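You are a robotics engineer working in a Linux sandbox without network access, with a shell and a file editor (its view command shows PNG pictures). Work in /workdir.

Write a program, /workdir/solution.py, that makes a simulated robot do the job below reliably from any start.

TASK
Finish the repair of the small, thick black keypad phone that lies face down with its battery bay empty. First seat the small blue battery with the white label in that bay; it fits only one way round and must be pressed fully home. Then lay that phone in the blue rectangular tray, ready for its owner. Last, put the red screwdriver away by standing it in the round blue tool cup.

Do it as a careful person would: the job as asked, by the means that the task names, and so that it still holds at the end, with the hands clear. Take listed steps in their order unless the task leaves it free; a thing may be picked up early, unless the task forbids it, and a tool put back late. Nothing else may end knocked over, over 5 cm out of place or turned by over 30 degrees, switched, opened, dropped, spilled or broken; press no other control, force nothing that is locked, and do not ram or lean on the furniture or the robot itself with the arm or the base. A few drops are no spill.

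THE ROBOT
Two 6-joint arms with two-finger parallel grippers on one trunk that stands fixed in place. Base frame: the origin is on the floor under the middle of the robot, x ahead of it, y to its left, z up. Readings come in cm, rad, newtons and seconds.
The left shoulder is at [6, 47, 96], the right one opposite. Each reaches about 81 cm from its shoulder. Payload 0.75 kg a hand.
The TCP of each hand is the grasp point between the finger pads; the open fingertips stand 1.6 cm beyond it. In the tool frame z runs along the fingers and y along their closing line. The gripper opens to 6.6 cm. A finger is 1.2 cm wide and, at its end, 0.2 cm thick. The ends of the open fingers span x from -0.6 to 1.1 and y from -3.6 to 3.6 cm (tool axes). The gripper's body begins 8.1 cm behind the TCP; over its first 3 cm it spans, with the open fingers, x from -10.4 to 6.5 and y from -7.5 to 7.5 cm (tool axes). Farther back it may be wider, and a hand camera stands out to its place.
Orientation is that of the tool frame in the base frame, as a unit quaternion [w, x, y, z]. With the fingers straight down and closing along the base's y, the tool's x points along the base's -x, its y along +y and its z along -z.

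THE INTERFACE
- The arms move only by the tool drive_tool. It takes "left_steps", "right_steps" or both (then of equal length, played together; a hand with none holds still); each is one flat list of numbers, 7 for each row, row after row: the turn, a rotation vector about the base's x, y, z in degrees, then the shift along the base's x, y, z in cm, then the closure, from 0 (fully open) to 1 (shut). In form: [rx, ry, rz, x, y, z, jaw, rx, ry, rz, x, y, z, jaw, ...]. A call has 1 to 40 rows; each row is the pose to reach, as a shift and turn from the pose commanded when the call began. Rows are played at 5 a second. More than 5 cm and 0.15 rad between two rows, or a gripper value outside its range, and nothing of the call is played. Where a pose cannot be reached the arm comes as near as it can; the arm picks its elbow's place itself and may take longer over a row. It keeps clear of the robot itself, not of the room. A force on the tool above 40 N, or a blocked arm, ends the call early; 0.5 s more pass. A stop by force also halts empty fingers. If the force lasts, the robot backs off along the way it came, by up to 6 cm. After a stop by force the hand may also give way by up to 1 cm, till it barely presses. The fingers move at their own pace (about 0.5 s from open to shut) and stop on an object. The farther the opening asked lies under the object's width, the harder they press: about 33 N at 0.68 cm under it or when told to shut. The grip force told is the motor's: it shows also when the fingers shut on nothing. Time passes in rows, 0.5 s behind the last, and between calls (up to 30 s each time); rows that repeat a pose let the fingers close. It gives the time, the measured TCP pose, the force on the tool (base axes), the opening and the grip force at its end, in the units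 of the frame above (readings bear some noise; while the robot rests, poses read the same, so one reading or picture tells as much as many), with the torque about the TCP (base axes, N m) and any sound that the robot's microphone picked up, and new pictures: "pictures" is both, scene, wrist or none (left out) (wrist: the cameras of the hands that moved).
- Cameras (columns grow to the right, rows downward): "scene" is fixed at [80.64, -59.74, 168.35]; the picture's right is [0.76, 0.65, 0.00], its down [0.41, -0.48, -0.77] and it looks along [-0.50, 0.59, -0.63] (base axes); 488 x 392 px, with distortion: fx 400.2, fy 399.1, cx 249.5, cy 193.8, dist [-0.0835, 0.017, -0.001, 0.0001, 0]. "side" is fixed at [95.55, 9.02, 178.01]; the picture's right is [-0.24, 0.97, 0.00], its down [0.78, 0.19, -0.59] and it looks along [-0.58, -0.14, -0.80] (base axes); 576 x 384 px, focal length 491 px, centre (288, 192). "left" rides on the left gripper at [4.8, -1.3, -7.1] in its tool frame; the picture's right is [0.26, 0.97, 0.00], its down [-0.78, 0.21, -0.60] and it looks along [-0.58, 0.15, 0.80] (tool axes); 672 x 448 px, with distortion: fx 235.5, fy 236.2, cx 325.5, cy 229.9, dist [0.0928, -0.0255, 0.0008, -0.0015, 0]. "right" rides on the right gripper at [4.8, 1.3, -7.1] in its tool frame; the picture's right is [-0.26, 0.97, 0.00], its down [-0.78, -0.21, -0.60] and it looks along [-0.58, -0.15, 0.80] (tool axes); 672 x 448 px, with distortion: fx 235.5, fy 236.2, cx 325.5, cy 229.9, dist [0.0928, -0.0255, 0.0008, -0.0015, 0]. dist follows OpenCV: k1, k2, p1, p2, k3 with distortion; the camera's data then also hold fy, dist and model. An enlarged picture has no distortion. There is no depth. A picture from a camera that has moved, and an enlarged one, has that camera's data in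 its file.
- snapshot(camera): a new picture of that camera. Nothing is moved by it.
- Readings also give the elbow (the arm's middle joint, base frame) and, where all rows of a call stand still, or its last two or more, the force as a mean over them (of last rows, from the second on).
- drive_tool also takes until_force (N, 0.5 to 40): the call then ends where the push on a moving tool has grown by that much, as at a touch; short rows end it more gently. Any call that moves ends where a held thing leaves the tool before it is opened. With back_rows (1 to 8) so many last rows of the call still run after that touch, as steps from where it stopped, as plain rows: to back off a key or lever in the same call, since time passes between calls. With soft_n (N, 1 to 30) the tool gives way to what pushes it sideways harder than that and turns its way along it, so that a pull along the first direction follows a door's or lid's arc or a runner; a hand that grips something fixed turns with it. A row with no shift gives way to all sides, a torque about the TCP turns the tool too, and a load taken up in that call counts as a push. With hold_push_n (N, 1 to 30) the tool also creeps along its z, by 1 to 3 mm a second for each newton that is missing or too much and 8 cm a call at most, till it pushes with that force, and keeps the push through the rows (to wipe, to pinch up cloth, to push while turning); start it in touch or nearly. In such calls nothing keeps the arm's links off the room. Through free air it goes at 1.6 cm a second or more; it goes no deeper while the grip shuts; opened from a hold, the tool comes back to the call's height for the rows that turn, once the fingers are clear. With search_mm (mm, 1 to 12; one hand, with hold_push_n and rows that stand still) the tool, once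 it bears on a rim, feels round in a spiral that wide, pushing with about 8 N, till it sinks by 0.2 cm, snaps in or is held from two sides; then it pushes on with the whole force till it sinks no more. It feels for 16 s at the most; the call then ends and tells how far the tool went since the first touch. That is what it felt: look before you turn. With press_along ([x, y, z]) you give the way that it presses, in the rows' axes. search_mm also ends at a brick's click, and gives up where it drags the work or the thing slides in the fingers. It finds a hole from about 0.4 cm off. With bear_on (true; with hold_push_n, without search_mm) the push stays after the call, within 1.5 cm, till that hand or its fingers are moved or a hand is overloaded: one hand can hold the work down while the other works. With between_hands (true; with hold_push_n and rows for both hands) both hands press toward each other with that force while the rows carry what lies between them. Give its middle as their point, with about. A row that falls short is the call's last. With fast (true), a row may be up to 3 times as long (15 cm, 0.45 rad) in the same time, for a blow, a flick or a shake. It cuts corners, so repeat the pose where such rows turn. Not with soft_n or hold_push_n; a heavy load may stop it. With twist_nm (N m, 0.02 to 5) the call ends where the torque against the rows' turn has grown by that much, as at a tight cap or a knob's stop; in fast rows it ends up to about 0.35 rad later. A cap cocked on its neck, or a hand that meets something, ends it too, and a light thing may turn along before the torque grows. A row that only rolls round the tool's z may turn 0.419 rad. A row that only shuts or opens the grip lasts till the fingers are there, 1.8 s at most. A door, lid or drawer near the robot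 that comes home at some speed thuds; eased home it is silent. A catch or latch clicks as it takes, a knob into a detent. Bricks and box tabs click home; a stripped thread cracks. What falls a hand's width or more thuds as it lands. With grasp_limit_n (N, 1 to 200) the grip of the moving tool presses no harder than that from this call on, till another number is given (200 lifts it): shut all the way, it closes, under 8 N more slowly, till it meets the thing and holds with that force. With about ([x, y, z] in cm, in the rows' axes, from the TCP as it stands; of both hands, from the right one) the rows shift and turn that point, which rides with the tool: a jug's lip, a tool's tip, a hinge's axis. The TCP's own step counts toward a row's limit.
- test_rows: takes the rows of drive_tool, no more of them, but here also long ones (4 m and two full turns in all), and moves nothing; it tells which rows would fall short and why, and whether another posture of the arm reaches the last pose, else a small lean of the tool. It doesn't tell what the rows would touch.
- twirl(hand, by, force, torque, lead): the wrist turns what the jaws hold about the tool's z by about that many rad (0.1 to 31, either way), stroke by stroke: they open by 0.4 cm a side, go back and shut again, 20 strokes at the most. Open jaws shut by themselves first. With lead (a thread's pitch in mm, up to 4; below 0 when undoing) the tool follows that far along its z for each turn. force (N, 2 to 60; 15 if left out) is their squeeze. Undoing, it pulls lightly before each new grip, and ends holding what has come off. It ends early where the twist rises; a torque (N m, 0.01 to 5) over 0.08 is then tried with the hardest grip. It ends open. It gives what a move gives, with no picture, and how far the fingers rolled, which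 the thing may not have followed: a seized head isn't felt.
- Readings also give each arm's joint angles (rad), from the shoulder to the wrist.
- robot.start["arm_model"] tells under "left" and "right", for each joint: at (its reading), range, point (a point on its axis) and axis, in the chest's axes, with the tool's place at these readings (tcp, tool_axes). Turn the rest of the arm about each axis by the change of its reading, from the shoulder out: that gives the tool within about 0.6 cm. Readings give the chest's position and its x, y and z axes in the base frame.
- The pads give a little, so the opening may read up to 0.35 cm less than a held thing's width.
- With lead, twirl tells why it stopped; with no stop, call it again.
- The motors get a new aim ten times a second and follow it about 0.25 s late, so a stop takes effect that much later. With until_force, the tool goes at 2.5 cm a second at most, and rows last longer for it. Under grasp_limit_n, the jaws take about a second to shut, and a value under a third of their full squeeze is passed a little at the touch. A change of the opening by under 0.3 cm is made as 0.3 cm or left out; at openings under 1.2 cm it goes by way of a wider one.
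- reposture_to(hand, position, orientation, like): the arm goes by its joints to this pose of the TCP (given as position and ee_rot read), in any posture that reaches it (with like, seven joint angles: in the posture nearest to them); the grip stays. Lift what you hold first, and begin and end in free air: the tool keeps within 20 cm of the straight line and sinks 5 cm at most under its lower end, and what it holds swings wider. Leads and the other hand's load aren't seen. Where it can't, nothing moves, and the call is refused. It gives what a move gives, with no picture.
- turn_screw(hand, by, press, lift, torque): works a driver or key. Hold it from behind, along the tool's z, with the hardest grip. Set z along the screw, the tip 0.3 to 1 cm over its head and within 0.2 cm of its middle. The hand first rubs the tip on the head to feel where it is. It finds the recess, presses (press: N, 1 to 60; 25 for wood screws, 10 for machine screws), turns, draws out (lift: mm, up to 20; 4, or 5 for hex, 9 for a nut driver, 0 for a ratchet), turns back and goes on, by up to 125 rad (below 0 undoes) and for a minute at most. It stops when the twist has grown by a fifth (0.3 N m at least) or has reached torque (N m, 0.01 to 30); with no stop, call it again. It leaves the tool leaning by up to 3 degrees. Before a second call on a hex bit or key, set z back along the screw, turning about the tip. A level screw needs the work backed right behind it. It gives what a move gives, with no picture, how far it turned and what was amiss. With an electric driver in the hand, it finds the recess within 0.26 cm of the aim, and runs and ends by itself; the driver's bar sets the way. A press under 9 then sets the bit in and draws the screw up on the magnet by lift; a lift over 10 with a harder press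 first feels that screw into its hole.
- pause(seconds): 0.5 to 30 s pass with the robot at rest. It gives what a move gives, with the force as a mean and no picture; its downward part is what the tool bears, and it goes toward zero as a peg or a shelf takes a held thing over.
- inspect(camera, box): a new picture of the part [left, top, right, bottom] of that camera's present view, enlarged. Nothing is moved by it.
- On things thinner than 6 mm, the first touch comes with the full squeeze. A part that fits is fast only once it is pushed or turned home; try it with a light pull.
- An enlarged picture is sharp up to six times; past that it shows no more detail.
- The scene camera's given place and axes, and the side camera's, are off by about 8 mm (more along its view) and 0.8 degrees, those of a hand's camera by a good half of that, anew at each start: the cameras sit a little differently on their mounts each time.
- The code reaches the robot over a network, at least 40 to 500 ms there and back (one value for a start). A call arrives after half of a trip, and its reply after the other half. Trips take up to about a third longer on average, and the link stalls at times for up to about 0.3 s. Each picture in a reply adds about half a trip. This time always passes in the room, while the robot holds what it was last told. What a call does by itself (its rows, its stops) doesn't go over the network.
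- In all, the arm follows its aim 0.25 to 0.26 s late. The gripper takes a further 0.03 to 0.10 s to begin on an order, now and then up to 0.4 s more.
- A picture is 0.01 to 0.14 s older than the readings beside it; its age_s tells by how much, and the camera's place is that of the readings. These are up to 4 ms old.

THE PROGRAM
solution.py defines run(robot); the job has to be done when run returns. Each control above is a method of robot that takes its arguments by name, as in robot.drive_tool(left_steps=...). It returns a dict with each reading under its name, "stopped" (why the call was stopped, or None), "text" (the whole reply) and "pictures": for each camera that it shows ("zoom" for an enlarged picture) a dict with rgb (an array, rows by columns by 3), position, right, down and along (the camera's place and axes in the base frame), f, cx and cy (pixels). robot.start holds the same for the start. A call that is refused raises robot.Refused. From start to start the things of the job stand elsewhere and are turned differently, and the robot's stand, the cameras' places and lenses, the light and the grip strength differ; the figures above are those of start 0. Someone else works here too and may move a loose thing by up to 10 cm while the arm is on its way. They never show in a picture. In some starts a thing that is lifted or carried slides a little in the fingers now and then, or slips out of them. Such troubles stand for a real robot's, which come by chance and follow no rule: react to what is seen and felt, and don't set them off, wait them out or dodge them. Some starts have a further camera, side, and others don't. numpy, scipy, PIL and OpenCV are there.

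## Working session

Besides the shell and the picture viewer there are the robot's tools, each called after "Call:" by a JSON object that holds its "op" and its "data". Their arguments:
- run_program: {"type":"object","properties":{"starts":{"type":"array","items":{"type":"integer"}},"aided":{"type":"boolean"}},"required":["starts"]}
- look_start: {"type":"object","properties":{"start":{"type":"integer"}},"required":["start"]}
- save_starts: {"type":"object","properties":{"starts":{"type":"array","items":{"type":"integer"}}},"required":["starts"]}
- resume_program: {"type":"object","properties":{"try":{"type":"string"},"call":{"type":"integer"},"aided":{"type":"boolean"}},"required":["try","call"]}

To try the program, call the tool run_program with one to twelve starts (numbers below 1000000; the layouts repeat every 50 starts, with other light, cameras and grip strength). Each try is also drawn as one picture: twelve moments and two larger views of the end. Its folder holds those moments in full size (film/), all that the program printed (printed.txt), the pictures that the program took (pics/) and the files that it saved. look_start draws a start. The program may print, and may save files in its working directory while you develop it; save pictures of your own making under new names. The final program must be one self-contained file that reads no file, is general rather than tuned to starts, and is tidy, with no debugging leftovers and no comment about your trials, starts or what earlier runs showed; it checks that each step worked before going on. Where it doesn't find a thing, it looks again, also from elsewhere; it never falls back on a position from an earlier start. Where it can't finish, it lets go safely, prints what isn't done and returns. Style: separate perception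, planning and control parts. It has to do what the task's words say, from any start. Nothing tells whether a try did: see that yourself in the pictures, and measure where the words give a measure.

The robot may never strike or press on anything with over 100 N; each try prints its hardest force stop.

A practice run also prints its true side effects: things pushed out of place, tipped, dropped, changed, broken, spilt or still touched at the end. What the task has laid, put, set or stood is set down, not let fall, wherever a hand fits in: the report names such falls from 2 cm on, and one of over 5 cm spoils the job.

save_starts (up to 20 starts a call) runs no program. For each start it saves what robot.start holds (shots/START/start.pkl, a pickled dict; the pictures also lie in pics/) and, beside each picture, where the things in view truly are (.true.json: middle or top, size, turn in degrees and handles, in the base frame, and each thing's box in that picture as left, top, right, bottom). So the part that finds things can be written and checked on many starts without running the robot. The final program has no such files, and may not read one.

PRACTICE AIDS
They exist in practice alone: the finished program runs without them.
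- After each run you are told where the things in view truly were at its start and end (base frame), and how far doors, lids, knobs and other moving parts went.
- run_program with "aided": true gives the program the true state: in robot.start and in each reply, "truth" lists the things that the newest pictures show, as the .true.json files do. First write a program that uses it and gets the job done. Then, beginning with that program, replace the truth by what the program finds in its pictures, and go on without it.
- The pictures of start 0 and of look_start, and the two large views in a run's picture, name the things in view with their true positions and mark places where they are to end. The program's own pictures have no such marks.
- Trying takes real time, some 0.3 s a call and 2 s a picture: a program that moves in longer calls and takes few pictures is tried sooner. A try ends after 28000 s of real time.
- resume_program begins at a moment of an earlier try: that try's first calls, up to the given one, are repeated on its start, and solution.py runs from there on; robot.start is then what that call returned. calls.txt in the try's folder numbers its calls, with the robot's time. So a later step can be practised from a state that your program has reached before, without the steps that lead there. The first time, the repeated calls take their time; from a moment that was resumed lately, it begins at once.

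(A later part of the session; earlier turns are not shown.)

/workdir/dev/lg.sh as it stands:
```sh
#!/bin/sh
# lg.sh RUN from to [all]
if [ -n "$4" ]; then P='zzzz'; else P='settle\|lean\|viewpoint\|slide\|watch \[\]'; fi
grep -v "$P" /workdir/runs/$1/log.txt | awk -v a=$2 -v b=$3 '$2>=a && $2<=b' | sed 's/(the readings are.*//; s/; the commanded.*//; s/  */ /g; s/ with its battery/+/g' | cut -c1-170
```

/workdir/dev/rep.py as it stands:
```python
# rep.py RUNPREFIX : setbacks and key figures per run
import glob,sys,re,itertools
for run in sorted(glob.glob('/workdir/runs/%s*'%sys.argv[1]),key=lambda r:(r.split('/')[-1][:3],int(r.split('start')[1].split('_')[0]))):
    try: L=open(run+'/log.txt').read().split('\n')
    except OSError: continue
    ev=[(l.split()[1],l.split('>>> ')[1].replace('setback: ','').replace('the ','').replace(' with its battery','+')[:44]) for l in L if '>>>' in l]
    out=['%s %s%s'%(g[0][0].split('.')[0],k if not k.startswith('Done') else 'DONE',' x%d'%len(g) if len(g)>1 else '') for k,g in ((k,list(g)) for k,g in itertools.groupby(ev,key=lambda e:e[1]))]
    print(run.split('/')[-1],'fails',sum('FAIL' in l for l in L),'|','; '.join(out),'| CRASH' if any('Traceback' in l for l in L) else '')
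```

Call:
{"op": "run_program", "data": {"starts": [9,17,14,21,22,27,31,33,36,40,47,49], "aided": true}}

```text
start 9: the program ran to its end; ended at 344 s after 196 calls; force stops 0; side effects: none; picture: runs/018_start9/film.png
truly, at the start (base frame, cm): keypad phone middle [41.2, -3.2, 90.7], turned -15.0 degrees; blue parts tray middle [39.4, 24.7, 91.7], turned -164.0 degrees; red screwdriver middle [49.3, 9.8, 90.5], turned 3.0 degrees; blue tool cup middle [58.0, 14.6, 94.3], turned 45.0 degrees; swivel cap middle [49.6, 4.0, 90.6], turned to -0.0 degrees (shut 0.0, open 360.0); silver middle frame middle [59.6, 31.2, 90.3], turned -2.0 degrees; blue battery middle [49.0, -18.0, 90.3], turned -90.0 degrees
truly, at the end (base frame, cm): keypad phone middle [39.4, 24.7, 91.1], turned 16.0 degrees; blue parts tray middle [39.4, 24.7, 91.7], turned -164.0 degrees; red screwdriver middle [58.0, 14.5, 94.9], turned 10.0 degrees; blue tool cup middle [58.0, 14.5, 94.3], turned 45.0 degrees; blue battery middle [39.8, 23.2, 91.5], turned 16.0 degrees; silver middle frame middle [59.6, 31.2, 90.3], turned -2.0 degrees
truly, parts that move: swivel cap turns from 0 (shut) to 360 (open) degrees: -0 at the start, -0 to -0 on the way, -0 at the end; swivel cap turns from 0 (shut) to 360 (open) degrees: -0 at the start, -0 to -0 on the way, -0 at the end; swivel cap turns from 0 (shut) to 360 (open) degrees: 0 at the start, 0 to 0 on the way, 0 at the end; tweezers leg turns from 0 (shut) to 3 (open) degrees: 3 at the start, 3 to 3 on the way, 3 at the end; power button slides from 0 (shut) to 1 (open) mm: -0 at the start, -0 to -0 on the way, -0 at the end; swivel cap turns from 0 (shut) to 360 (open) degrees: -3.6 at the start, -3.6 to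 -3.6 on the way, -3.6 at the end; swivel cap turns from 0 (shut) to 360 (open) degrees: -4 at the start, -4 to -4 on the way, -4 at the end; swivel cap turns from 0 (shut) to 360 (open) degrees: -4 at the start, -4 to -4 on the way, -4 at the end
Done: the battery is home, the phone lies in the tray and the screwdriver stands in the cup.

start 17: the program ran to its end; ended at 520 s after 289 calls; force stops 0; side effects: none; picture: runs/018_start17/film.png
truly, at the start (base frame, cm): keypad phone middle [42.9, -2.1, 90.7], turned 54.0 degrees; blue parts tray middle [34.8, 25.0, 91.7], turned -151.0 degrees; red screwdriver middle [38.9, 7.1, 90.5], turned 73.0 degrees; blue tool cup middle [61.1, 7.5, 94.3], turned -90.0 degrees; blue battery middle [44.0, -18.0, 90.3], turned -90.0 degrees; swivel cap middle [44.4, 5.4, 90.6], turned to -0.0 degrees (shut 0.0, open 360.0); phone battery middle [59.2, -7.1, 90.7], turned -36.0 degrees; opened phone middle [59.9, -6.1, 90.8], turned -36.0 degrees; red work mat top [61.3, -17.3, 90.3], turned -90.0 degrees; silver middle frame middle [54.6, 31.2, 90.3], turned -2.0 degrees
truly, at the end (base frame, cm): keypad phone middle [34.9, 24.8, 91.1], turned -152.0 degrees; blue parts tray middle [34.8, 25.0, 91.7], turned -151.0 degrees; red screwdriver middle [61.1, 7.5, 94.9], turned 85.0 degrees; blue tool cup middle [61.1, 7.5, 94.3], turned -90.0 degrees; blue battery middle [34.1, 26.2, 91.5], turned -152.0 degrees; power button middle [34.0, 20.9, 91.1], slid to -0.0 (shut 0.0, open 0.1); silver middle frame middle [54.6, 31.2, 90.3], turned -2.0 degrees; old screen middle [61.1, -36.5, 90.1], turned -91.0 degrees; white glue tube middle [62.0, -36.2, 91.4], turned -78.0 degrees; plum 6.5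 inch screen guard middle [60.0, -26.4, 90.0], turned -77.0 degrees
truly, parts that move: swivel cap turns from 0 (shut) to 360 (open) degrees: -0 at the start, -0 to -0 on the way, -0 at the end; power button slides from 0 (shut) to 1 (open) mm: -0 at the start, -0 to -0 on the way, -0 at the end; swivel cap turns from 0 (shut) to 360 (open) degrees: -0 at the start, -0 to -0 on the way, -0 at the end; swivel cap turns from 0 (shut) to 360 (open) degrees: 0 at the start, 0 to 0 on the way, 0 at the end; tweezers leg turns from 0 (shut) to 3 (open) degrees: 3 at the start, 3 to 3 on the way, 3 at the end; left board screw turns from 0 (shut) to 1080 (open) degrees: 0 at the start, 0 to 0 on the way, 0 at the end; right board screw turns from 0 (shut) to 1080 (open) degrees: 0 at the start, 0 to 0 on the way, 0 at the end; swivel cap turns from 0 (shut) to 360 (open) degrees: -0 at the start, -0 to -0 on the way, -0 at the end
Done: the battery is home, the phone lies in the tray and the screwdriver stands in the cup.

start 14: the program ran to its end; ended at 276 s after 165 calls; force stops 0; side effects: none; picture: runs/018_start14/film.png
truly, at the start (base frame, cm): keypad phone middle [40.8, -5.5, 90.7], turned 101.0 degrees; blue parts tray middle [32.9, 17.1, 91.7], turned 52.0 degrees; red screwdriver middle [44.2, 3.3, 90.5], turned -93.0 degrees; blue tool cup middle [61.1, 7.5, 94.3], turned -90.0 degrees; swivel cap middle [38.4, 3.5, 90.6], turned to -0.0 degrees (shut 0.0, open 360.0); blue battery middle [44.0, -18.0, 90.3], turned -90.0 degrees; phone battery middle [59.2, -7.1, 90.7], turned -36.0 degrees; opened phone middle [59.9, -6.1, 90.8], turned -36.0 degrees; silver middle frame middle [54.6, 31.2, 90.3], turned -2.0 degrees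; red work mat top [61.3, -17.3, 90.3], turned -90.0 degrees
truly, at the end (base frame, cm): keypad phone middle [32.9, 17.1, 91.1], turned -128.0 degrees; blue parts tray middle [32.9, 17.1, 91.7], turned 52.0 degrees; red screwdriver middle [61.7, 5.8, 95.6], turned 32.0 degrees; blue tool cup middle [61.1, 7.5, 94.3], turned -90.0 degrees; blue battery middle [31.7, 18.0, 91.5], turned -128.0 degrees; silver middle frame middle [54.6, 31.2, 90.3], turned -2.0 degrees; old screen middle [61.1, -36.5, 90.1], turned -91.0 degrees; white glue tube middle [62.0, -36.1, 91.4], turned -78.0 degrees; plum 6.5 inch screen guard middle [60.0, -26.4, 90.0], turned -77.0 degrees
truly, parts that move: swivel cap turns from 0 (shut) to 360 (open) degrees: -0 at the start, -0 to -0 on the way, -0 at the end; power button slides from 0 (shut) to 1 (open) mm: -0 at the start, -0 to -0 on the way, -0 at the end; swivel cap turns from 0 (shut) to 360 (open) degrees: -0 at the start, -0 to -0 on the way, -0 at the end; swivel cap turns from 0 (shut) to 360 (open) degrees: 0 at the start, 0 to 0 on the way, 0 at the end; tweezers leg turns from 0 (shut) to 3 (open) degrees: 3 at the start, 3 to 3 on the way, 3 at the end; left board screw turns from 0 (shut) to 1080 (open) degrees: 0 at the start, 0 to 0 on the way, 0 at the end; right board screw turns from 0 (shut) to 1080 (open) degrees: 0 at the start, 0 to 0 on the way, 0 at the end; swivel cap turns from 0 (shut) to 360 (open) degrees: 1.5 at the start, 1.5 to 1.5 on the way, 1.5 at the end
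Done: the battery is home, the phone lies in the tray and the screwdriver stands in the cup.

start 21: the program ran to its end; ended at 411 s after 226 calls; force stops 0; side effects: none; picture: runs/018_start21/film.png
truly, at the start (base frame, cm): keypad phone middle [36.2, -11.6, 90.7], turned -145.0 degrees; blue parts tray middle [38.3, 18.7, 91.7], turned -80.0 degrees; red screwdriver middle [43.1, 6.3, 90.5], turned 128.0 degrees; blue tool cup middle [66.1, 7.5, 94.3], turned -90.0 degrees; swivel cap middle [47.6, 9.8, 90.6], turned to -0.0 degrees (shut 0.0, open 360.0); blue battery middle [49.0, -18.0, 90.3], turned -90.0 degrees
truly, at the end (base frame, cm): keypad phone middle [38.3, 18.6, 91.1], turned -80.0 degrees; blue parts tray middle [38.3, 18.7, 91.7], turned -79.0 degrees; red screwdriver middle [66.3, 7.6, 94.9], turned 61.0 degrees; blue tool cup middle [66.2, 7.5, 94.3], turned -90.0 degrees; blue battery middle [36.8, 18.3, 91.5], turned -80.0 degrees; silver middle frame middle [59.6, 31.2, 90.3], turned -2.0 degrees
truly, parts that move: swivel cap turns from 0 (shut) to 360 (open) degrees: -0 at the start, -0 to -0 on the way, -0 at the end; swivel cap turns from 0 (shut) to 360 (open) degrees: -0 at the start, -0 to -0 on the way, -0 at the end; swivel cap turns from 0 (shut) to 360 (open) degrees: 0 at the start, 0 to 0 on the way, 0 at the end; power button slides from 0 (shut) to 1 (open) mm: -0 at the start, -0 to -0 on the way, -0 at the end; left board screw turns from 0 (shut) to 1080 (open) degrees: 0 at the start, 0 to 0 on the way, 0 at the end; tweezers leg turns from 0 (shut) to 3 (open) degrees: 3 at the start, 3 to 3 on the way, 3 at the end; swivel cap turns from 0 (shut) to 360 (open) degrees: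 1.3 at the start, 1.3 to 1.3 on the way, 1.3 at the end; swivel cap turns from 0 (shut) to 360 (open) degrees: 1.8 at the start, 1.8 to 1.8 on the way, 1.8 at the end
Done: the battery is home, the phone lies in the tray and the screwdriver stands in the cup.

start 22: the program ran to its end; ended at 369 s after 231 calls; force stops 0; side effects: none; picture: runs/018_start22/film.png
truly, at the start (base frame, cm): keypad phone middle [45.1, -8.4, 90.7], turned 158.0 degrees; blue parts tray middle [37.1, 17.4, 91.7], turned -42.0 degrees; red screwdriver middle [46.2, 3.6, 90.5], turned 62.0 degrees; blue tool cup middle [64.2, 3.6, 94.3], turned 2.0 degrees; blue battery middle [49.0, -23.0, 90.3], turned -90.0 degrees; swivel cap middle [51.3, 0.9, 90.6], turned to -0.0 degrees (shut 0.0, open 360.0); phone battery middle [64.2, -12.1, 90.7], turned -36.0 degrees; opened phone middle [64.9, -11.1, 90.8], turned -36.0 degrees; red work mat top [66.3, -22.3, 90.3], turned -90.0 degrees
truly, at the end (base frame, cm): keypad phone middle [37.2, 17.2, 91.1], turned -43.0 degrees; blue parts tray middle [37.1, 17.4, 91.7], turned -42.0 degrees; red screwdriver middle [64.5, 3.7, 94.9], turned -15.0 degrees; blue tool cup middle [64.2, 3.5, 94.3], turned 2.0 degrees; blue battery middle [36.1, 16.1, 91.5], turned -43.0 degrees; silver middle frame middle [59.6, 26.2, 90.3], turned -2.0 degrees
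truly, parts that move: swivel cap turns from 0 (shut) to 360 (open) degrees: -0 at the start, -0 to 1.7 on the way, 1.7 at the end; swivel cap turns from 0 (shut) to 360 (open) degrees: -0 at the start, -0 to -0 on the way, -0 at the end; swivel cap turns from 0 (shut) to 360 (open) degrees: 0 at the start, 0 to 0 on the way, 0 at the end; tweezers leg turns from 0 (shut) to 3 (open) degrees: 3 at the start, 3 to 3 on the way, 3 at the end; power button slides from 0 (shut) to 1 (open) mm: -0 at the start, -0 to -0 on the way, -0 at the end; left board screw turns from 0 (shut) to 1080 (open) degrees: 0 at the start, 0 to 0 on the way, 0 at the end; swivel cap turns from 0 (shut) to 360 (open) degrees: -0.7 at the start, -0.7 to -0.7 on the way, -0.7 at the end; swivel cap turns from 0 (shut) to 360 (open) degrees: -0.9 at the start, -0.9 to -0.9 on the way, -0.9 at the end
Done: the battery is home, the phone lies in the tray and the screwdriver stands in the cup.

start 27: the program ran to its end; ended at 267 s after 164 calls; force stops 0; side effects: none; picture: runs/018_start27/film.png
truly, at the start (base frame, cm): keypad phone middle [40.1, 5.9, 90.7], turned 89.0 degrees; blue parts tray middle [36.8, 24.1, 91.7], turned -17.0 degrees; red screwdriver middle [41.1, 12.1, 90.5], turned 96.0 degrees; blue tool cup middle [57.7, 17.5, 94.3], turned 4.0 degrees; swivel cap middle [46.9, 12.7, 90.6], turned to -0.0 degrees (shut 0.0, open 360.0)
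truly, at the end (base frame, cm): keypad phone middle [36.7, 24.1, 91.1], turned -17.0 degrees; blue parts tray middle [36.8, 24.1, 91.7], turned -17.0 degrees; red screwdriver middle [57.7, 17.6, 94.9], turned 139.0 degrees; blue tool cup middle [57.7, 17.5, 94.3], turned 4.0 degrees; blue battery middle [36.2, 22.7, 91.5], turned -18.0 degrees; silver middle frame middle [59.6, 36.2, 90.3], turned -2.0 degrees; swivel cap middle [60.9, 19.3, 99.4], turned to 1.8 degrees (shut 0.0, open 360.0)
truly, parts that move: swivel cap turns from 0 (shut) to 360 (open) degrees: -0 at the start, -0 to 1.8 on the way, 1.8 at the end; swivel cap turns from 0 (shut) to 360 (open) degrees: -0 at the start, -0 to 1.5 on the way, 1.5 at the end; tweezers leg turns from 0 (shut) to 3 (open) degrees: 3 at the start, 3 to 3 on the way, 3 at the end; swivel cap turns from 0 (shut) to 360 (open) degrees: 0 at the start, 0 to 0 on the way, 0 at the end; power button slides from 0 (shut) to 1 (open) mm: -0 at the start, -0 to -0 on the way, -0 at the end; swivel cap turns from 0 (shut) to 360 (open) degrees: 1.5 at the start, 1.5 to 1.5 on the way, 1.5 at the end; swivel cap turns from 0 (shut) to 360 (open) degrees: 1.8 at the start, 1.8 to 1.8 on the way, 1.8 at the end; swivel cap turns from 0 (shut) to 360 (open) degrees: 1.8 at the start, 1.8 to 1.8 on the way, 1.8 at the end
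Done: the battery is home, the phone lies in the tray and the screwdriver stands in the cup.

start 31: the program ran to its end; ended at 299 s after 179 calls; force stops 0; side effects: none; picture: runs/018_start31/film.png
truly, at the start (base frame, cm): keypad phone middle [35.6, -0.1, 90.7], turned 66.0 degrees; blue parts tray middle [42.1, 15.4, 91.7], turned 178.0 degrees; red screwdriver middle [54.2, 7.2, 90.5], turned -83.0 degrees; blue tool cup middle [66.1, 7.5, 94.3], turned -90.0 degrees; swivel cap middle [48.4, 6.4, 90.6], turned to -0.0 degrees (shut 0.0, open 360.0); blue battery middle [49.0, -18.0, 90.3], turned -90.0 degrees
truly, at the end (base frame, cm): keypad phone middle [42.0, 15.4, 91.1], turned -1.0 degrees; blue parts tray middle [42.1, 15.4, 91.7], turned 178.0 degrees; red screwdriver middle [66.4, 8.0, 94.9], turned -170.0 degrees; blue tool cup middle [66.1, 7.5, 94.3], turned -90.0 degrees; blue battery middle [42.0, 13.8, 91.5], turned -1.0 degrees; silver middle frame middle [59.6, 31.2, 90.3], turned -2.0 degrees
truly, parts that move: swivel cap turns from 0 (shut) to 360 (open) degrees: -0 at the start, -0 to -0 on the way, -0 at the end; swivel cap turns from 0 (shut) to 360 (open) degrees: -0 at the start, -0 to -0 on the way, -0 at the end; tweezers leg turns from 0 (shut) to 3 (open) degrees: 3 at the start, 3 to 3 on the way, 3 at the end; swivel cap turns from 0 (shut) to 360 (open) degrees: 0 at the start, 0 to 0 on the way, 0 at the end; power button slides from 0 (shut) to 1 (open) mm: -0 at the start, -0 to -0 on the way, -0 at the end; left board screw turns from 0 (shut) to 1080 (open) degrees: 0 at the start, 0 to 0 on the way, 0 at the end; swivel cap turns from 0 (shut) to 360 (open) degrees: 1.1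 at the start, 1.1 to 1.1 on the way, 1.1 at the end; swivel cap turns from 0 (shut) to 360 (open) degrees: 0.5 at the start, 0.5 to 0.5 on the way, 0.5 at the end
Done: the battery is home, the phone lies in the tray and the screwdriver stands in the cup.

start 33: the program ran to its end; ended at 738 s after 383 calls; force stops 0; side effects: none; picture: runs/018_start33/film.png
truly, at the start (base frame, cm): keypad phone middle [34.9, -9.6, 90.7], turned -74.0 degrees; blue parts tray middle [32.4, 18.9, 91.7], turned -109.0 degrees; red screwdriver middle [38.8, -0.5, 90.5], turned 73.0 degrees; blue tool cup middle [54.1, 12.7, 94.3], turned -2.0 degrees; blue battery middle [44.0, -23.0, 90.3], turned -90.0 degrees; swivel cap middle [44.3, -2.2, 90.6], turned to -0.0 degrees (shut 0.0, open 360.0); silver middle frame middle [54.6, 26.2, 90.3], turned -2.0 degrees; phone battery middle [59.2, -12.1, 90.7], turned -36.0 degrees; opened phone middle [59.9, -11.1, 90.8], turned -36.0 degrees; red work mat top [61.3, -22.3, 90.3], turned -90.0 degrees
truly, at the end (base frame, cm): keypad phone middle [32.4, 18.7, 91.1], turned -110.0 degrees; blue parts tray middle [32.4, 18.9, 91.7], turned -109.0 degrees; red screwdriver middle [54.2, 12.6, 94.9], turned 112.0 degrees; blue tool cup middle [54.2, 12.8, 94.3], turned -2.0 degrees; blue battery middle [30.9, 19.2, 91.5], turned -109.0 degrees; silver middle frame middle [54.6, 26.2, 90.3], turned -2.0 degrees; old screen middle [61.1, -41.5, 90.1], turned -91.0 degrees; plum 6.5 inch screen guard middle [60.0, -31.4, 90.0], turned -77.0 degrees; swivel cap middle [57.4, 14.4, 99.4], turned to -0.1 degrees (shut 0.0, open 360.0); white glue tube middle [62.0, -41.1, 91.4], turned -78.0 degrees
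truly, parts that move: swivel cap turns from 0 (shut) to 360 (open) degrees: -0 at the start, -0.1 to -0 on the way, -0.1 at the end; swivel cap turns from 0 (shut) to 360 (open) degrees: -0 at the start, -0.1 to -0 on the way, -0.1 at the end; swivel cap turns from 0 (shut) to 360 (open) degrees: 0 at the start, 0 to 0 on the way, 0 at the end; tweezers leg turns from 0 (shut) to 3 (open) degrees: 3 at the start, 3 to 3 on the way, 3 at the end; power button slides from 0 (shut) to 1 (open) mm: -0 at the start, -0 to -0 on the way, -0 at the end; swivel cap turns from 0 (shut) to 360 (open) degrees: 1.2 at the start, 1.2 to 1.2 on the way, 1.2 at the end; swivel cap turns from 0 (shut) to 360 (open) degrees: 1.2 at the start, 1.2 to 1.2 on the way, 1.2 at the end; swivel cap turns from 0 (shut) to 360 (open) degrees: 1.2 at the start, 1.2 to 1.2 on the way, 1.2 at the end
Done: the battery is home, the phone lies in the tray and the screwdriver stands in the cup.

start 36: the program ran to its end; ended at 394 s after 223 calls; force stops 0; side effects: none; picture: runs/018_start36/film.png
truly, at the start (base frame, cm): keypad phone middle [45.5, -7.5, 90.7], turned 38.0 degrees; blue parts tray middle [48.8, 24.6, 91.7], turned -1.0 degrees; red screwdriver middle [37.5, 5.8, 90.5], turned -16.0 degrees; blue tool cup middle [66.1, 7.5, 94.3], turned -90.0 degrees; swivel cap middle [35.9, 0.3, 90.6], turned to -0.0 degrees (shut 0.0, open 360.0); blue battery middle [49.0, -18.0, 90.3], turned -90.0 degrees; silver middle frame middle [59.6, 31.2, 90.3], turned -2.0 degrees
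truly, at the end (base frame, cm): keypad phone middle [48.8, 24.6, 91.1], turned 179.0 degrees; blue parts tray middle [48.8, 24.6, 91.7], turned -1.0 degrees; red screwdriver middle [65.5, 7.4, 94.9], turned -95.0 degrees; blue tool cup middle [66.1, 7.4, 94.3], turned -90.0 degrees; blue battery middle [48.8, 26.1, 91.5], turned 177.0 degrees; power button middle [46.1, 21.6, 91.1], slid to -0.0 (shut 0.0, open 0.1); silver middle frame middle [59.6, 31.2, 90.3], turned -2.0 degrees
truly, parts that move: swivel cap turns from 0 (shut) to 360 (open) degrees: -0 at the start, -0 to 1.2 on the way, 1.2 at the end; swivel cap turns from 0 (shut) to 360 (open) degrees: -0 at the start, -0 to -0 on the way, -0 at the end; swivel cap turns from 0 (shut) to 360 (open) degrees: 0 at the start, 0 to 0 on the way, 0 at the end; tweezers leg turns from 0 (shut) to 3 (open) degrees: 3 at the start, 3 to 3 on the way, 3 at the end; right board screw turns from 0 (shut) to 1080 (open) degrees: 0 at the start, 0 to 0 on the way, 0 at the end; power button slides from 0 (shut) to 1 (open) mm: -0 at the start, -0 to -0 on the way, -0 at the end; swivel cap turns from 0 (shut) to 360 (open) degrees: 0.6 at the start, 0.6 to 0.6 on the way, 0.6 at the end; swivel cap turns from 0 (shut) to 360 (open) degrees: 0.6 at the start, 0.6 to 0.6 on the way, 0.6 at the end
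Done: the battery is home, the phone lies in the tray and the screwdriver stands in the cup.

start 40: the program ran to its end; ended at 294 s after 177 calls; force stops 0; side effects: none; picture: runs/018_start40/film.png
truly, at the start (base frame, cm): keypad phone middle [47.9, 0.8, 90.7], turned 61.0 degrees; blue parts tray middle [40.4, 22.4, 91.7], turned -38.0 degrees; red screwdriver middle [54.3, 16.3, 90.5], turned -18.0 degrees; blue tool cup middle [67.4, 7.9, 94.3], turned 5.0 degrees; swivel cap middle [52.5, 10.8, 90.6], turned to -0.0 degrees (shut 0.0, open 360.0); blue battery middle [49.0, -18.0, 90.3], turned -90.0 degrees
truly, at the end (base frame, cm): keypad phone middle [40.4, 22.4, 91.1], turned -38.0 degrees; blue parts tray middle [40.4, 22.4, 91.7], turned -38.0 degrees; red screwdriver middle [67.4, 7.8, 94.9], turned -63.0 degrees; blue tool cup middle [67.4, 7.8, 94.3], turned 4.0 degrees; blue battery middle [39.4, 21.2, 91.5], turned -38.0 degrees; silver middle frame middle [59.6, 31.2, 90.3], turned -2.0 degrees
truly, parts that move: swivel cap turns from 0 (shut) to 360 (open) degrees: -0 at the start, -0 to -0 on the way, -0 at the end; swivel cap turns from 0 (shut) to 360 (open) degrees: -0 at the start, -0 to -0 on the way, -0 at the end; tweezers leg turns from 0 (shut) to 3 (open) degrees: 3 at the start, 3 to 3 on the way, 3 at the end; swivel cap turns from 0 (shut) to 360 (open) degrees: 0 at the start, 0 to 0 on the way, 0 at the end; power button slides from 0 (shut) to 1 (open) mm: -0 at the start, -0 to -0 on the way, -0 at the end; left board screw turns from 0 (shut) to 1080 (open) degrees: 0 at the start, 0 to 0 on the way, 0 at the end; right board screw turns from 0 (shut) to 1080 (open) degrees: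 0 at the start, 0 to 0 on the way, 0 at the end; swivel cap turns from 0 (shut) to 360 (open) degrees: -0.3 at the start, -0.3 to -0.3 on the way, -0.3 at the end
Done: the battery is home, the phone lies in the tray and the screwdriver stands in the cup.

start 47: the program ran to its end; ended at 281 s after 177 calls; force stops 0; side effects: none; picture: runs/018_start47/film.png
truly, at the start (base frame, cm): keypad phone middle [46.9, 4.4, 90.7], turned 140.0 degrees; blue parts tray middle [38.9, 23.3, 91.7], turned -88.0 degrees; red screwdriver middle [36.4, 11.4, 90.5], turned 152.0 degrees; blue tool cup middle [59.0, 19.2, 94.3], turned 162.0 degrees; swivel cap middle [39.1, 16.5, 90.6], turned to -0.0 degrees (shut 0.0, open 360.0); silver middle frame middle [59.6, 36.2, 90.3], turned -2.0 degrees
truly, at the end (base frame, cm): keypad phone middle [38.9, 23.2, 91.1], turned -89.0 degrees; blue parts tray middle [38.9, 23.3, 91.7], turned -88.0 degrees; red screwdriver middle [59.0, 19.3, 94.9], turned 110.0 degrees; blue tool cup middle [59.0, 19.2, 94.3], turned 163.0 degrees; blue battery middle [37.4, 23.2, 91.5], turned -90.0 degrees; silver middle frame middle [59.6, 36.2, 90.3], turned -2.0 degrees; swivel cap middle [62.4, 20.5, 99.4], turned to -0.6 degrees (shut 0.0, open 360.0)
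truly, parts that move: swivel cap turns from 0 (shut) to 360 (open) degrees: -0 at the start, -0.6 to -0 on the way, -0.6 at the end; swivel cap turns from 0 (shut) to 360 (open) degrees: -0 at the start, -0.6 to -0 on the way, -0.6 at the end; swivel cap turns from 0 (shut) to 360 (open) degrees: 0 at the start, 0 to 0 on the way, 0 at the end; tweezers leg turns from 0 (shut) to 3 (open) degrees: 3 at the start, 3 to 3 on the way, 3 at the end; power button slides from 0 (shut) to 1 (open) mm: -0 at the start, -0 to -0 on the way, -0 at the end; left board screw turns from 0 (shut) to 1080 (open) degrees: 0 at the start, 0 to 0 on the way, 0 at the end; right board screw turns from 0 (shut) to 1080 (open) degrees: 0 at the start, 0 to 0 on the way, 0 at the end; swivel cap turns from 0 (shut) to 360 (open) degrees: -0.6 at the start, -0.6 to -0.6 on the way, -0.6 at the end
Done: the battery is home, the phone lies in the tray and the screwdriver stands in the cup.

start 49: the program ran to its end; ended at 304 s after 203 calls; force stops 0; side effects: none; picture: runs/018_start49/film.png
truly, at the start (base frame, cm): keypad phone middle [41.6, -11.5, 90.7], turned 110.0 degrees; blue parts tray middle [41.5, 22.0, 91.7], turned 123.0 degrees; red screwdriver middle [36.9, -1.8, 90.5], turned -87.0 degrees; blue tool cup middle [53.8, 1.3, 94.3], turned -7.0 degrees; swivel cap middle [31.1, -2.1, 90.6], turned to -0.0 degrees (shut 0.0, open 360.0); blue battery middle [44.0, -28.0, 90.3], turned -90.0 degrees; phone battery middle [59.2, -17.1, 90.7], turned -36.0 degrees; opened phone middle [59.9, -16.1, 90.8], turned -36.0 degrees; red work mat top [61.3, -27.3, 90.3], turned -90.0 degrees; silver middle frame middle [54.6, 21.2, 90.3], turned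 -2.0 degrees; plum 6.5 inch screen guard middle [60.0, -36.4, 90.0], turned -77.0 degrees
truly, at the end (base frame, cm): keypad phone middle [41.4, 22.1, 91.1], turned 124.0 degrees; blue parts tray middle [41.5, 22.0, 91.7], turned 123.0 degrees; red screwdriver middle [54.2, 1.3, 94.9], turned -52.0 degrees; blue tool cup middle [53.8, 1.3, 94.3], turned -7.0 degrees; blue battery middle [42.7, 23.0, 91.5], turned 123.0 degrees; silver middle frame middle [54.6, 21.2, 90.3], turned -2.0 degrees; plum 6.5 inch screen guard middle [60.0, -36.4, 90.0], turned -77.0 degrees; old screen middle [61.1, -46.5, 90.1], turned -91.0 degrees; white glue tube middle [62.0, -46.1, 91.4], turned -78.0 degrees
truly, parts that move: swivel cap turns from 0 (shut) to 360 (open) degrees: -0 at the start, -0 to -0 on the way, -0 at the end; power button slides from 0 (shut) to 1 (open) mm: -0 at the start, -0 to -0 on the way, -0 at the end; swivel cap turns from 0 (shut) to 360 (open) degrees: -0 at the start, -0 to 1 on the way, 1 at the end; right board screw turns from 0 (shut) to 1080 (open) degrees: 0 at the start, 0 to 0 on the way, 0 at the end; swivel cap turns from 0 (shut) to 360 (open) degrees: 0 at the start, 0 to 0 on the way, 0 at the end; tweezers leg turns from 0 (shut) to 3 (open) degrees: 3 at the start, 3 to 3 on the way, 3 at the end; left board screw turns from 0 (shut) to 1080 (open) degrees: 0 at the start, 0 to 0 on the way, 0 at the end; swivel cap turns from 0 (shut) to 360 (open) degrees: 1 at the start, 1 to 1 on the way, 1 at the end
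Done: the battery is home, the phone lies in the tray and the screwdriver stands in the cup.
```

```bash
cd /workdir/dev; python rep.py 018; grep -c FORCE ../runs/018*/log.txt | tr '\n' ' '; cp -r ../src bak/src_018
```

```text
018_start9 fails 2 | 29 phone has moved; 342 DONE 
018_start14 fails 2 | 275 DONE 
018_start17 fails 4 | 66 phone slipped out of fingers; 156 battery slipped out of fingers x3; 442 screwdriver has moved; 518 DONE 
018_start21 fails 5 | 266 phone+ has shifted in fingers; 409 DONE 
018_start22 fails 2 | 30 phone has moved; 250 screwdriver slipped out of fingers; 368 DONE 
018_start27 fails 1 | 266 DONE 
018_start31 fails 1 | 298 DONE 
018_start33 fails 9 | 106 battery slipped out of fingers x2; 352 phone has moved; 417 phone+ slipped out of fingers; 538 screwdriver has moved x2; 735 DONE 
018_start36 fails 2 | 112 battery slipped out of fingers; 143 grip missed battery; 247 phone+ has shifted in fingers; 392 DONE 
018_start40 fails 0 | 292 DONE 
018_start47 fails 2 | 280 DONE 
018_start49 fails 8 | 265 cup has moved; 303 DONE 
../runs/018_start14/log.txt:1 ../runs/018_start17/log.txt:1 ../runs/018_start21/log.txt:1 ../runs/018_start22/log.txt:1 ../runs/018_start27/log.txt:1 ../runs/018_start31/log.txt:1 ../runs/018_start33/log.txt:5 ../runs/018_start36/log.txt:1 ../runs/018_start40/log.txt:2 ../runs/018_start47/log.txt:1 ../runs/018_start49/log.txt:1 ../runs/018_start9/log.txt:1 
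```

View /workdir/runs/018_start14/film.png

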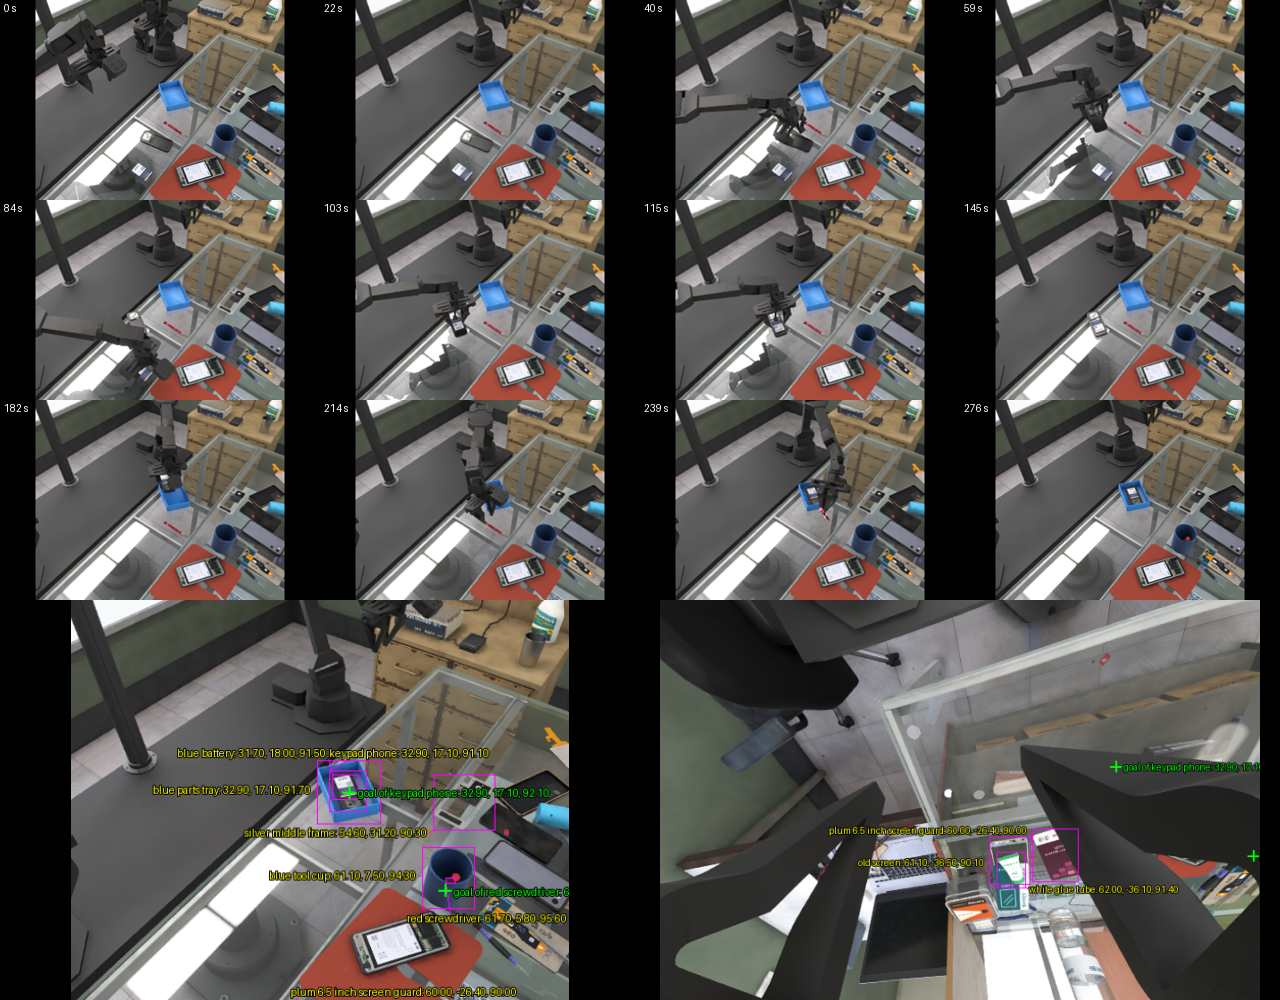

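```bash
cd /workdir/dev; F='Cup doubt 2.0 sup [01]\|Tray doubt 2.0 sup [01]'; ./lg.sh 018_start33 95 260 | grep -v "$F" | cut -c1-125;  grep FORCE ../runs/018_start{33,40}/log.txt
```

```text
 55 98.5 v018_Batter doubt 0.3 sup 1.00 seen 1.00 delta [ 0.01 -0.02 0. -0.03 0.03 0.04] TRUE err (0.0 0.1 -0.4) foot 90.0
 56 100.8 GRIP 3.77
 58 103.0 v019_held sup 1.00 seen 0.83 delta [ 0.09 0.03 0.01 -0.1 -0.17 0.22]
 59 106.8 STOPPED stopped in row 8 (right hand): the held thing left the tool
 59 106.8 >>> setback: the battery slipped out of the fingers
 62 108.6 v020_Batter doubt 2.0 sup 1.00 seen 1.00 delta [ 0.01 -0. -0.01 0.07 -0.01 -0.01] TRUE err (0.1 0.2 -0.2) foot 90.0
 62 108.6 PLAN battery right cost 0.4 y 0.0 tilt 0 roll 0 cam -1 goal tilt 0
 64 113.6 travel right [ 43.32 -18.83 95.1 ] err [ 0.03 -0.06 -0.14] 0.3 q [ 0.66 0.6 1.19 -0.04 1.35 0.63]
 65 113.6 v021_Batter doubt 2.0 sup 1.00 seen 1.00 delta [ 0.01 -0.03 -0.01 -0.03 -0.07 -0.04] TRUE err (0.1 0.2 -0.3) foot 9
 69 113.6 PLAN battery right cost 0.4 y 0.0 tilt 0 roll 0 cam -1 goal tilt 0
 71 121.1 travel right [ 43.3 -18.84 92.6 ] err [-0.11 -0.07 0.17] 0.4 q [ 0.67 0.62 1.24 -0.04 1.28 0.63]
 72 121.1 v024_Batter doubt 0.8 sup 1.00 seen 1.00 delta [ 0.01 0. 0.02 -0.08 0.02 0.15] TRUE err (0.1 0.2 -0.1) foot 90.0
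 76 126.8 v025_Batter doubt 0.3 sup 1.00 seen 1.00 delta [-0.01 -0.01 0.03 -0. 0.02 0.1 ] TRUE err (0.1 0.2 -0.0) foot 90.0
 77 129.0 GRIP 3.77
 79 131.2 v026_held sup 1.00 seen 0.83 delta [-0.02 -0.01 0. 0.14 -0.22 0.11]
 80 137.4 STOPPED stopped in row 21 (right hand): the held thing left the tool
 80 137.4 >>> setback: the battery slipped out of the fingers
 82 147.9 travel right [ 25. -40.91 113. ] err [0.54 0.29 0.54] 2.0 q [ 0.33 -0.28 1.58 -0.01 1.84 0.28]
 84 147.9 v027_Batter doubt 2.0 sup 0.95 seen 1.00 delta [ 0.29 -0.25 -0.29 -0.2 0.27 -0.36] TRUE err (-1.4 -0.7 -0.2) foot 9
 85 147.9 v028_Phone doubt 2.0 sup 0.80 seen 1.00 delta [ 0.22 -0.2 -0.23 -0.31 0.25 -0.04] TRUE err (-0.9 -0.5 -0.4) foot 90
 88 163.5 travel right [26.64 -0.06 94.6 ] err [-0.16 -0.15 0.24] 0.3 q [ 1.18 0.78 0.9 -0.05 1.48 1.67]
 89 163.5 v029_Batter doubt 2.0 sup 1.00 seen 1.00 delta [-1.01 0.67 -0.22 0.26 1.39 -0.62] TRUE err (0.2 0.4 -0.8) foot 90.0
 90 163.5 v030_Screwd doubt 2.948433173115641 sup 0.72 seen 0.59 delta [ 0.57 -0.24 0.27 0.17 1.22 -0.27] TRUE err (-0.4 0.3 
 91 163.5 v031_Phone doubt 2.344184401217036 sup 0.95 seen 0.77 delta [-0.5 0.15 0.02 -0.46 0.19 -0.01] TRUE err (-0.0 0.4 -0
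 93 170.9 travel right [27.04 -5.51 95.52] err [ 0.01 0.14 -0.3 ] 0.8 q [ 1.12 0.6 1.18 -0.05 1.36 1.63]
 94 170.9 v032_Phone doubt 2.0 sup 1.00 seen 0.93 delta [ 0.04 0.1 0.06 -0.33 -0.45 0.19] TRUE err (0.0 0.3 -0.2) foot 90.0
 95 170.9 v033_Batter doubt 2.0 sup 1.00 seen 0.62 delta [-0.05 0.05 0.04 0.29 0.03 0.01] TRUE err (0.1 0.3 -0.1) foot 90.0
 97 177.2 travel right [27.71 0.39 94.6 ] err [-0.02 -0.17 0.21] 0.4 q [ 1.16 0.8 0.86 -0.05 1.47 1.67]
 98 177.2 v034_Batter doubt 1.6 sup 1.00 seen 1.00 delta [ 0.02 -0.05 -0.01 0.36 0.42 -0.22] TRUE err (0.1 0.3 -0.4) foot 90.
 99 177.2 v035_Screwd doubt 2.2617548984286677 sup 0.78 seen 1.00 delta [ 0.02 0.51 0.63 1.12 0.3 -0.11] TRUE err (-0.8 0.5 -
100 177.2 v036_Phone doubt 1.8421219633288766 sup 0.99 seen 0.71 delta [ 0. -0.16 0.03 -0.52 0.08 -0.03] TRUE err (-0.1 0.4 -
100 177.2 DRAG battery [-1.04 3.86 0. ] [ 27.24 0.61 90. -0. -0. -121.16] tilt 0
101 181.4 GRIP 0.0
103 189.7 PRESS 3 False h 0.49
107 195.2 v037_Batter doubt 2.0 sup 1.00 seen 1.00 delta [ 0.01 0.01 -0.01 0.05 -0.04 0. ] TRUE err (0.0 0.4 -1.1) foot 90.0
109 201.6 travel right [27.05 3.49 94.59] err [ 0.04 -0.14 -0.5 ] 0.9 q [1.13 0.82 0.87 0.11 1.33 2.16]
110 201.6 v038_Batter doubt 2.0 sup 1.00 seen 1.00 delta [ 0.06 0.1 -0.09 0.44 0.09 0.17] TRUE err (0.1 0.3 -1.0) foot 90.0
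111 201.6 v039_Screwd_FAIL doubt 2.666063788086146
111 201.6 PLAN battery left cost 0.8 y 0.0 tilt -12 roll 0 cam +1 goal tilt 12
113 214.2 travel right [ 25. -40.91 113. ] err [0.65 0.42 1.14] 3.0 q [ 0.32 -0.28 1.57 0. 1.84 0.28]
115 223.8 travel left [26.08 4.46 95.09] err [-0.14 0.24 -0.08] 1.1 q [-1.18 0.51 1.34 0.13 1.15 2.47]
116 223.8 v040_Batter doubt 2.0 sup 1.00 seen 1.00 delta [ 1.05 -0.24 0.02 -0.01 -3.65 4.17] TRUE err (-0.7 -0.5 3.2) foot 90
120 223.8 PLAN battery left cost 0.9 y 0.0 tilt -12 roll 0 cam +1 goal tilt 12
122 231.1 travel left [25.46 3.92 92.59] err [-0.04 0.13 0.11] 0.2 q [-1.18 0.52 1.41 0.1 1.02 2.39]
123 231.1 v043_Batter doubt 0.8 sup 1.00 seen 1.00 delta [-0.12 0.03 0.12 0.02 -0.27 0.38] TRUE err (-0.5 -0.1 3.6) foot 90.0
128 238.7 v044_Batter doubt 0.3 sup 1.00 seen 1.00 delta [-0.02 0.01 0. -0.04 -0.08 0.13] TRUE err (-0.5 -0.1 3.7) foot 90.0
129 241.0 GRIP 3.77
131 243.1 v045_held sup 1.00 seen 0.71 delta [-0.08 0.01 0.03 -0.06 0.02 -0.02]
132 247.2 travel left [27.97 -0.93 94.72] err [0.02 0.05 0.2 ] 0.1 q [-1.17 0.67 1.09 0.08 1.17 2.48]
133 247.2 v046_Phone doubt 2.0 sup 0.85 seen 0.68 delta [ 0.64 0.22 0.07 -1.14 -0.58 3.62] TRUE err (-0.2 -0.2 3.2) foot 90.0
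133 247.2 PLAN battery left cost 0.2 y -0.0 tilt -12 roll 0 cam +1 goal tilt 12
134 247.2 v047_held sup 1.00 seen 0.68 delta [ 0.03 -0.02 0.06 0.05 -0.01 0.04]
135 251.8 travel left [26.96 -3.51 93.96] err [-0.09 0.11 0.07] 0.2 q [-1.2 0.76 0.97 0.07 1.22 2.39]
136 251.8 v048_Phone doubt 0.6 sup 0.83 seen 0.60 delta [ 0.05 0.01 -0.1 0.4 -0.15 0.28] TRUE err (-0.4 -0.2 -0.1) foot 90.0
../runs/018_start33/log.txt:162  295.7 FORCE left [3.9, -11.3, 12.5]
../runs/018_start33/log.txt:172  314.6 FORCE left [2.7, -8.3, 21.2]
../runs/018_start33/log.txt:182  333.7 FORCE left [2.2, -6.9, 27.7]
../runs/018_start33/log.txt:184  337.7 FORCE left [-0.8, -6.7, 14.3]
../runs/018_start33/log.txt:207  375.5 FORCE left [4.8, -14.9, 13.1]
../runs/018_start40/log.txt: 90  140.8 FORCE right [6.6, 10.5, 14.1]
../runs/018_start40/log.txt:152  241.5 FORCE left [16.6, -12.3, 11.1]
```

```bash
cd /workdir/dev; F='Cup doubt 2.0 sup [01]\|Tray doubt 2.0 sup [01]'; ./lg.sh 018_start33 260 400 | grep -v "$F" | sed 's/TRUE err/T/; s/doubt \(...\)[0-9]*/d\1/' | cut -c1-135; grep -h "BAY\|PRESS" ../runs/018_start{36,47,9}/log.txt
```

```text
143 263.8 v049_held sup 1.00 seen 0.71 delta [-0.03 -0.01 -0.04 -0.03 -0.11 -0.01]
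144 263.8 v050_Phone d0.3 sup 0.91 seen 0.32 delta [ 0.01 -0.03 0.05 -0.11 -0.35 -0.36] T (-0.5 -0.2 -0.8) foot 90.0
148 270.5 v051_held sup 1.00 seen 0.71 delta [-0.01 -0.02 0.03 0. 0.01 0.06]
149 270.5 v052_Phone d0.3 sup 0.93 seen 0.32 delta [-0.01 -0. 0.01 -0.06 -0.07 0.04] T (-0.4 -0.1 -0.4) foot 90.0
150 273.6 LET GO
154 280.7 travel left [25.81 -4.7 95.06] err [ 0. -0.01 0.16] 0.4 q [-1.23 0.78 0.89 0.08 1.27 2.35]
155 280.7 v053_PhoneB d1.2 sup 0.95 seen 0.93 delta [-0. 0.05 -0.05 0.02 -0.77 -0.3 ] T (-0.4 -0.2 -0.7) foot 90.0
156 280.7 v054_Batter d1.2 sup 1.00 seen 1.00 delta [ 0.04 -0.12 0.15 0.39 1.82 -0.26] T (-0.4 -0.1 0.3) foot 91.0
156 280.7 BAY True [ 0.04 -0.12 0.15 0.39 1.82 -0.26]
158 286.5 HEARD snap
162 295.7 FORCE left [3.9, -11.3, 12.5]
162 295.7 PRESS 8 True h 1.47
165 301.6 travel left [25.89 -4.66 95.06] err [-0.14 0.08 -0.19] 0.4 q [-1.22 0.78 0.91 0.05 1.25 2.37]
166 301.6 v055_PhoneB d1.2 sup 0.96 seen 0.81 delta [ 0.05 0.08 0.01 -0.06 -0.41 0.02] T (-0.3 -0.2 -0.4) foot 90.0
167 301.6 v056_Batter d1.2 sup 1.00 seen 1.00 delta [-0.03 0.03 -0.09 0.09 0.47 0.89] T (-0.4 -0.1 0.2) foot 90.9
167 301.6 BAY True [ 0.01 -0.09 0.06 0.5 2.28 0.63]
172 314.6 FORCE left [2.7, -8.3, 21.2]
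172 314.6 PRESS 16 True h 1.49
175 320.7 travel left [25.96 -4.71 95.06] err [-0.23 0.06 -1.04] 1.2 q [-1.22 0.79 0.91 0.05 1.25 2.37]
176 320.7 v057_PhoneB d1.2 sup 0.93 seen 0.76 delta [ 0.12 0.18 -0.02 0.11 -0.1 -0.3 ] T (-0.4 -0.1 0.3) foot 90.0
177 320.7 v058_Batter d1.2 sup 1.00 seen 1.00 delta [-0. 0.01 0.02 -0.08 0.14 -0.03] T (-0.4 -0.1 -0.1) foot 90.9
177 320.7 BAY True [ 0.01 -0.08 0.07 0.41 2.42 0.6 ]
182 333.7 FORCE left [2.2, -6.9, 27.7]
182 333.7 PRESS 24 True h 1.51
184 337.7 FORCE left [-0.8, -6.7, 14.3]
185 340.3 travel left [26.05 -4.89 95.06] err [-0.08 0.34 -1.9 ] 2.5 q [-1.22 0.81 0.91 0.05 1.25 2.37]
186 340.3 v059_PhoneB_FAIL d1.2
188 340.3 v060_PhoneB d2.0 sup 0.87 seen 0.95 delta [ 0.14 -0.11 -0.15 0.04 0.24 0.26] T (-0.7 -0.5 0.3) foot 90.0
190 340.3 v061_PhoneB_FAIL d2.0
191 340.3 v062_PhoneB_FAIL d2.0
192 340.3 v063_PhoneB_FAIL d2.0
193 340.3 v064_PhoneB_FAIL d2.0
194 340.3 v065_PhoneB_FAIL d2.0
195 352.9 travel left [26.55 -4.89 97.06] err [ 0.36 -0.1 -0.99] 0.9 q [-1.2 0.81 0.82 0.05 1.32 2.39]
196 352.9 v066_PhoneB d2.0 sup 0.97 seen 0.62 delta [-3.95 0.76 0.23 0.09 2.24 -0.62] T (-0.2 -0.0 -0.3) foot 90.0
196 352.9 >>> setback: the phone has moved
196 352.9 BAY True [ 0.01 -0.08 0.07 0.41 2.42 0.6 ]
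199 359.3 travel left [28.75 -3.61 95.07] err [-0.05 0.15 0.89] 0.7 q [-1.15 0.84 0.75 -0.01 1.43 2.49]
200 359.3 v067_PhoneB d1.2 sup 0.98 seen 0.93 delta [ 0.01 0.05 -0.04 0.12 -0.66 0.03] T (-0.3 -0.2 -0.3) foot 90.0
201 359.3 v068_Batter d1.2 sup 1.00 seen 1.00 delta [ 0.01 -0.01 -0.09 -0.05 -1.47 -0.1 ] T (-0.4 -0.2 -0.8) foot 90.9
201 359.3 BAY True [ 0.02 -0.1 -0.01 0.36 0.95 0.5 ]
207 375.5 FORCE left [4.8, -14.9, 13.1]
207 375.5 PRESS 8 True h 1.45
210 382.2 travel left [28.81 -3.58 95.07] err [-0.03 0. -0. ] 0.2 q [-1.14 0.85 0.76 -0.01 1.41 2.48]
211 382.2 v069_PhoneB d1.2 sup 0.99 seen 0.93 delta [ 0.1 0.09 0.02 0.07 -0.27 0.02] T (-0.4 -0.2 -0.3) foot 90.0
212 382.2 v070_Batter d1.2 sup 1.00 seen 1.00 delta [-0.01 -0.01 0.01 -0.09 0.1 0.02] T (-0.3 -0.2 -0.8) foot 90.9
212 382.2 BAY True [ 0.01 -0.1 -0. 0.27 1.04 0.52]
212 382.2 TRAY False [-21.38 -5.61 0. 0. 0. 167.87]
212 382.2 PLAN phone+ left cost 2.3 y -0.2 tilt -12 roll 0 cam +1 goal tilt 12
214 387.3 travel left [30.5 -2.79 96.21] err [-0.05 -0.08 -0.76] 0.8 q [-1.13 0.79 0.86 0.05 1.29 2.49]
215 387.3 v071_Loaded d2.0 sup 0.98 seen 1.00 delta [-0.04 0. -0.04 -0.07 -0.11 0.24] T (-0.3 -0.2 -0.0) foot 90.0
219 387.3 PLAN phone+ left cost 2.3 y -0.2 tilt -12 roll 0 cam +1 goal tilt 12
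221 394.4 travel left [29.73 -2.76 93.71] err [ 0.1 0.13 -0.19] 0.3 q [-1.14 0.77 0.96 0.06 1.2 2.46]
222 394.4 v074_Loaded d0.8 sup 0.82 seen 0.96 delta [ 0.02 -0.02 0.03 -0.34 -0.43 0.24] T (-0.4 -0.2 0.2) foot 90.0
 70  118.5 BAY False [-1.    0.06  0.39 -0.63  9.9  -3.08]
 96  152.4 BAY True [ 0.05 -0.03  0.13  0.07  0.56 -2.18]
101  157.8 BAY True [ 0.06 -0.03  0.14  0.21  0.23 -2.24]
104  166.5 PRESS 8 True h 1.48
109  172.0 BAY True [ 0.   -0.03  0.02  0.18  0.24 -2.22]
 88  125.9 BAY True [-0.05 -0.1   0.12  0.42 -0.69 -0.64]
 93  137.6 PRESS 8 True h 1.48
 98  143.5 BAY True [-0.02 -0.13 -0.    0.42 -0.41 -0.78]
 56   84.0 BAY True [ 0.01 -0.    0.13  0.3   0.69  0.51]
 59   92.3 PRESS 8 True h 1.43
 64   97.5 BAY True [ 0.01 -0.02  0.02  0.2   0.68  0.47]
```

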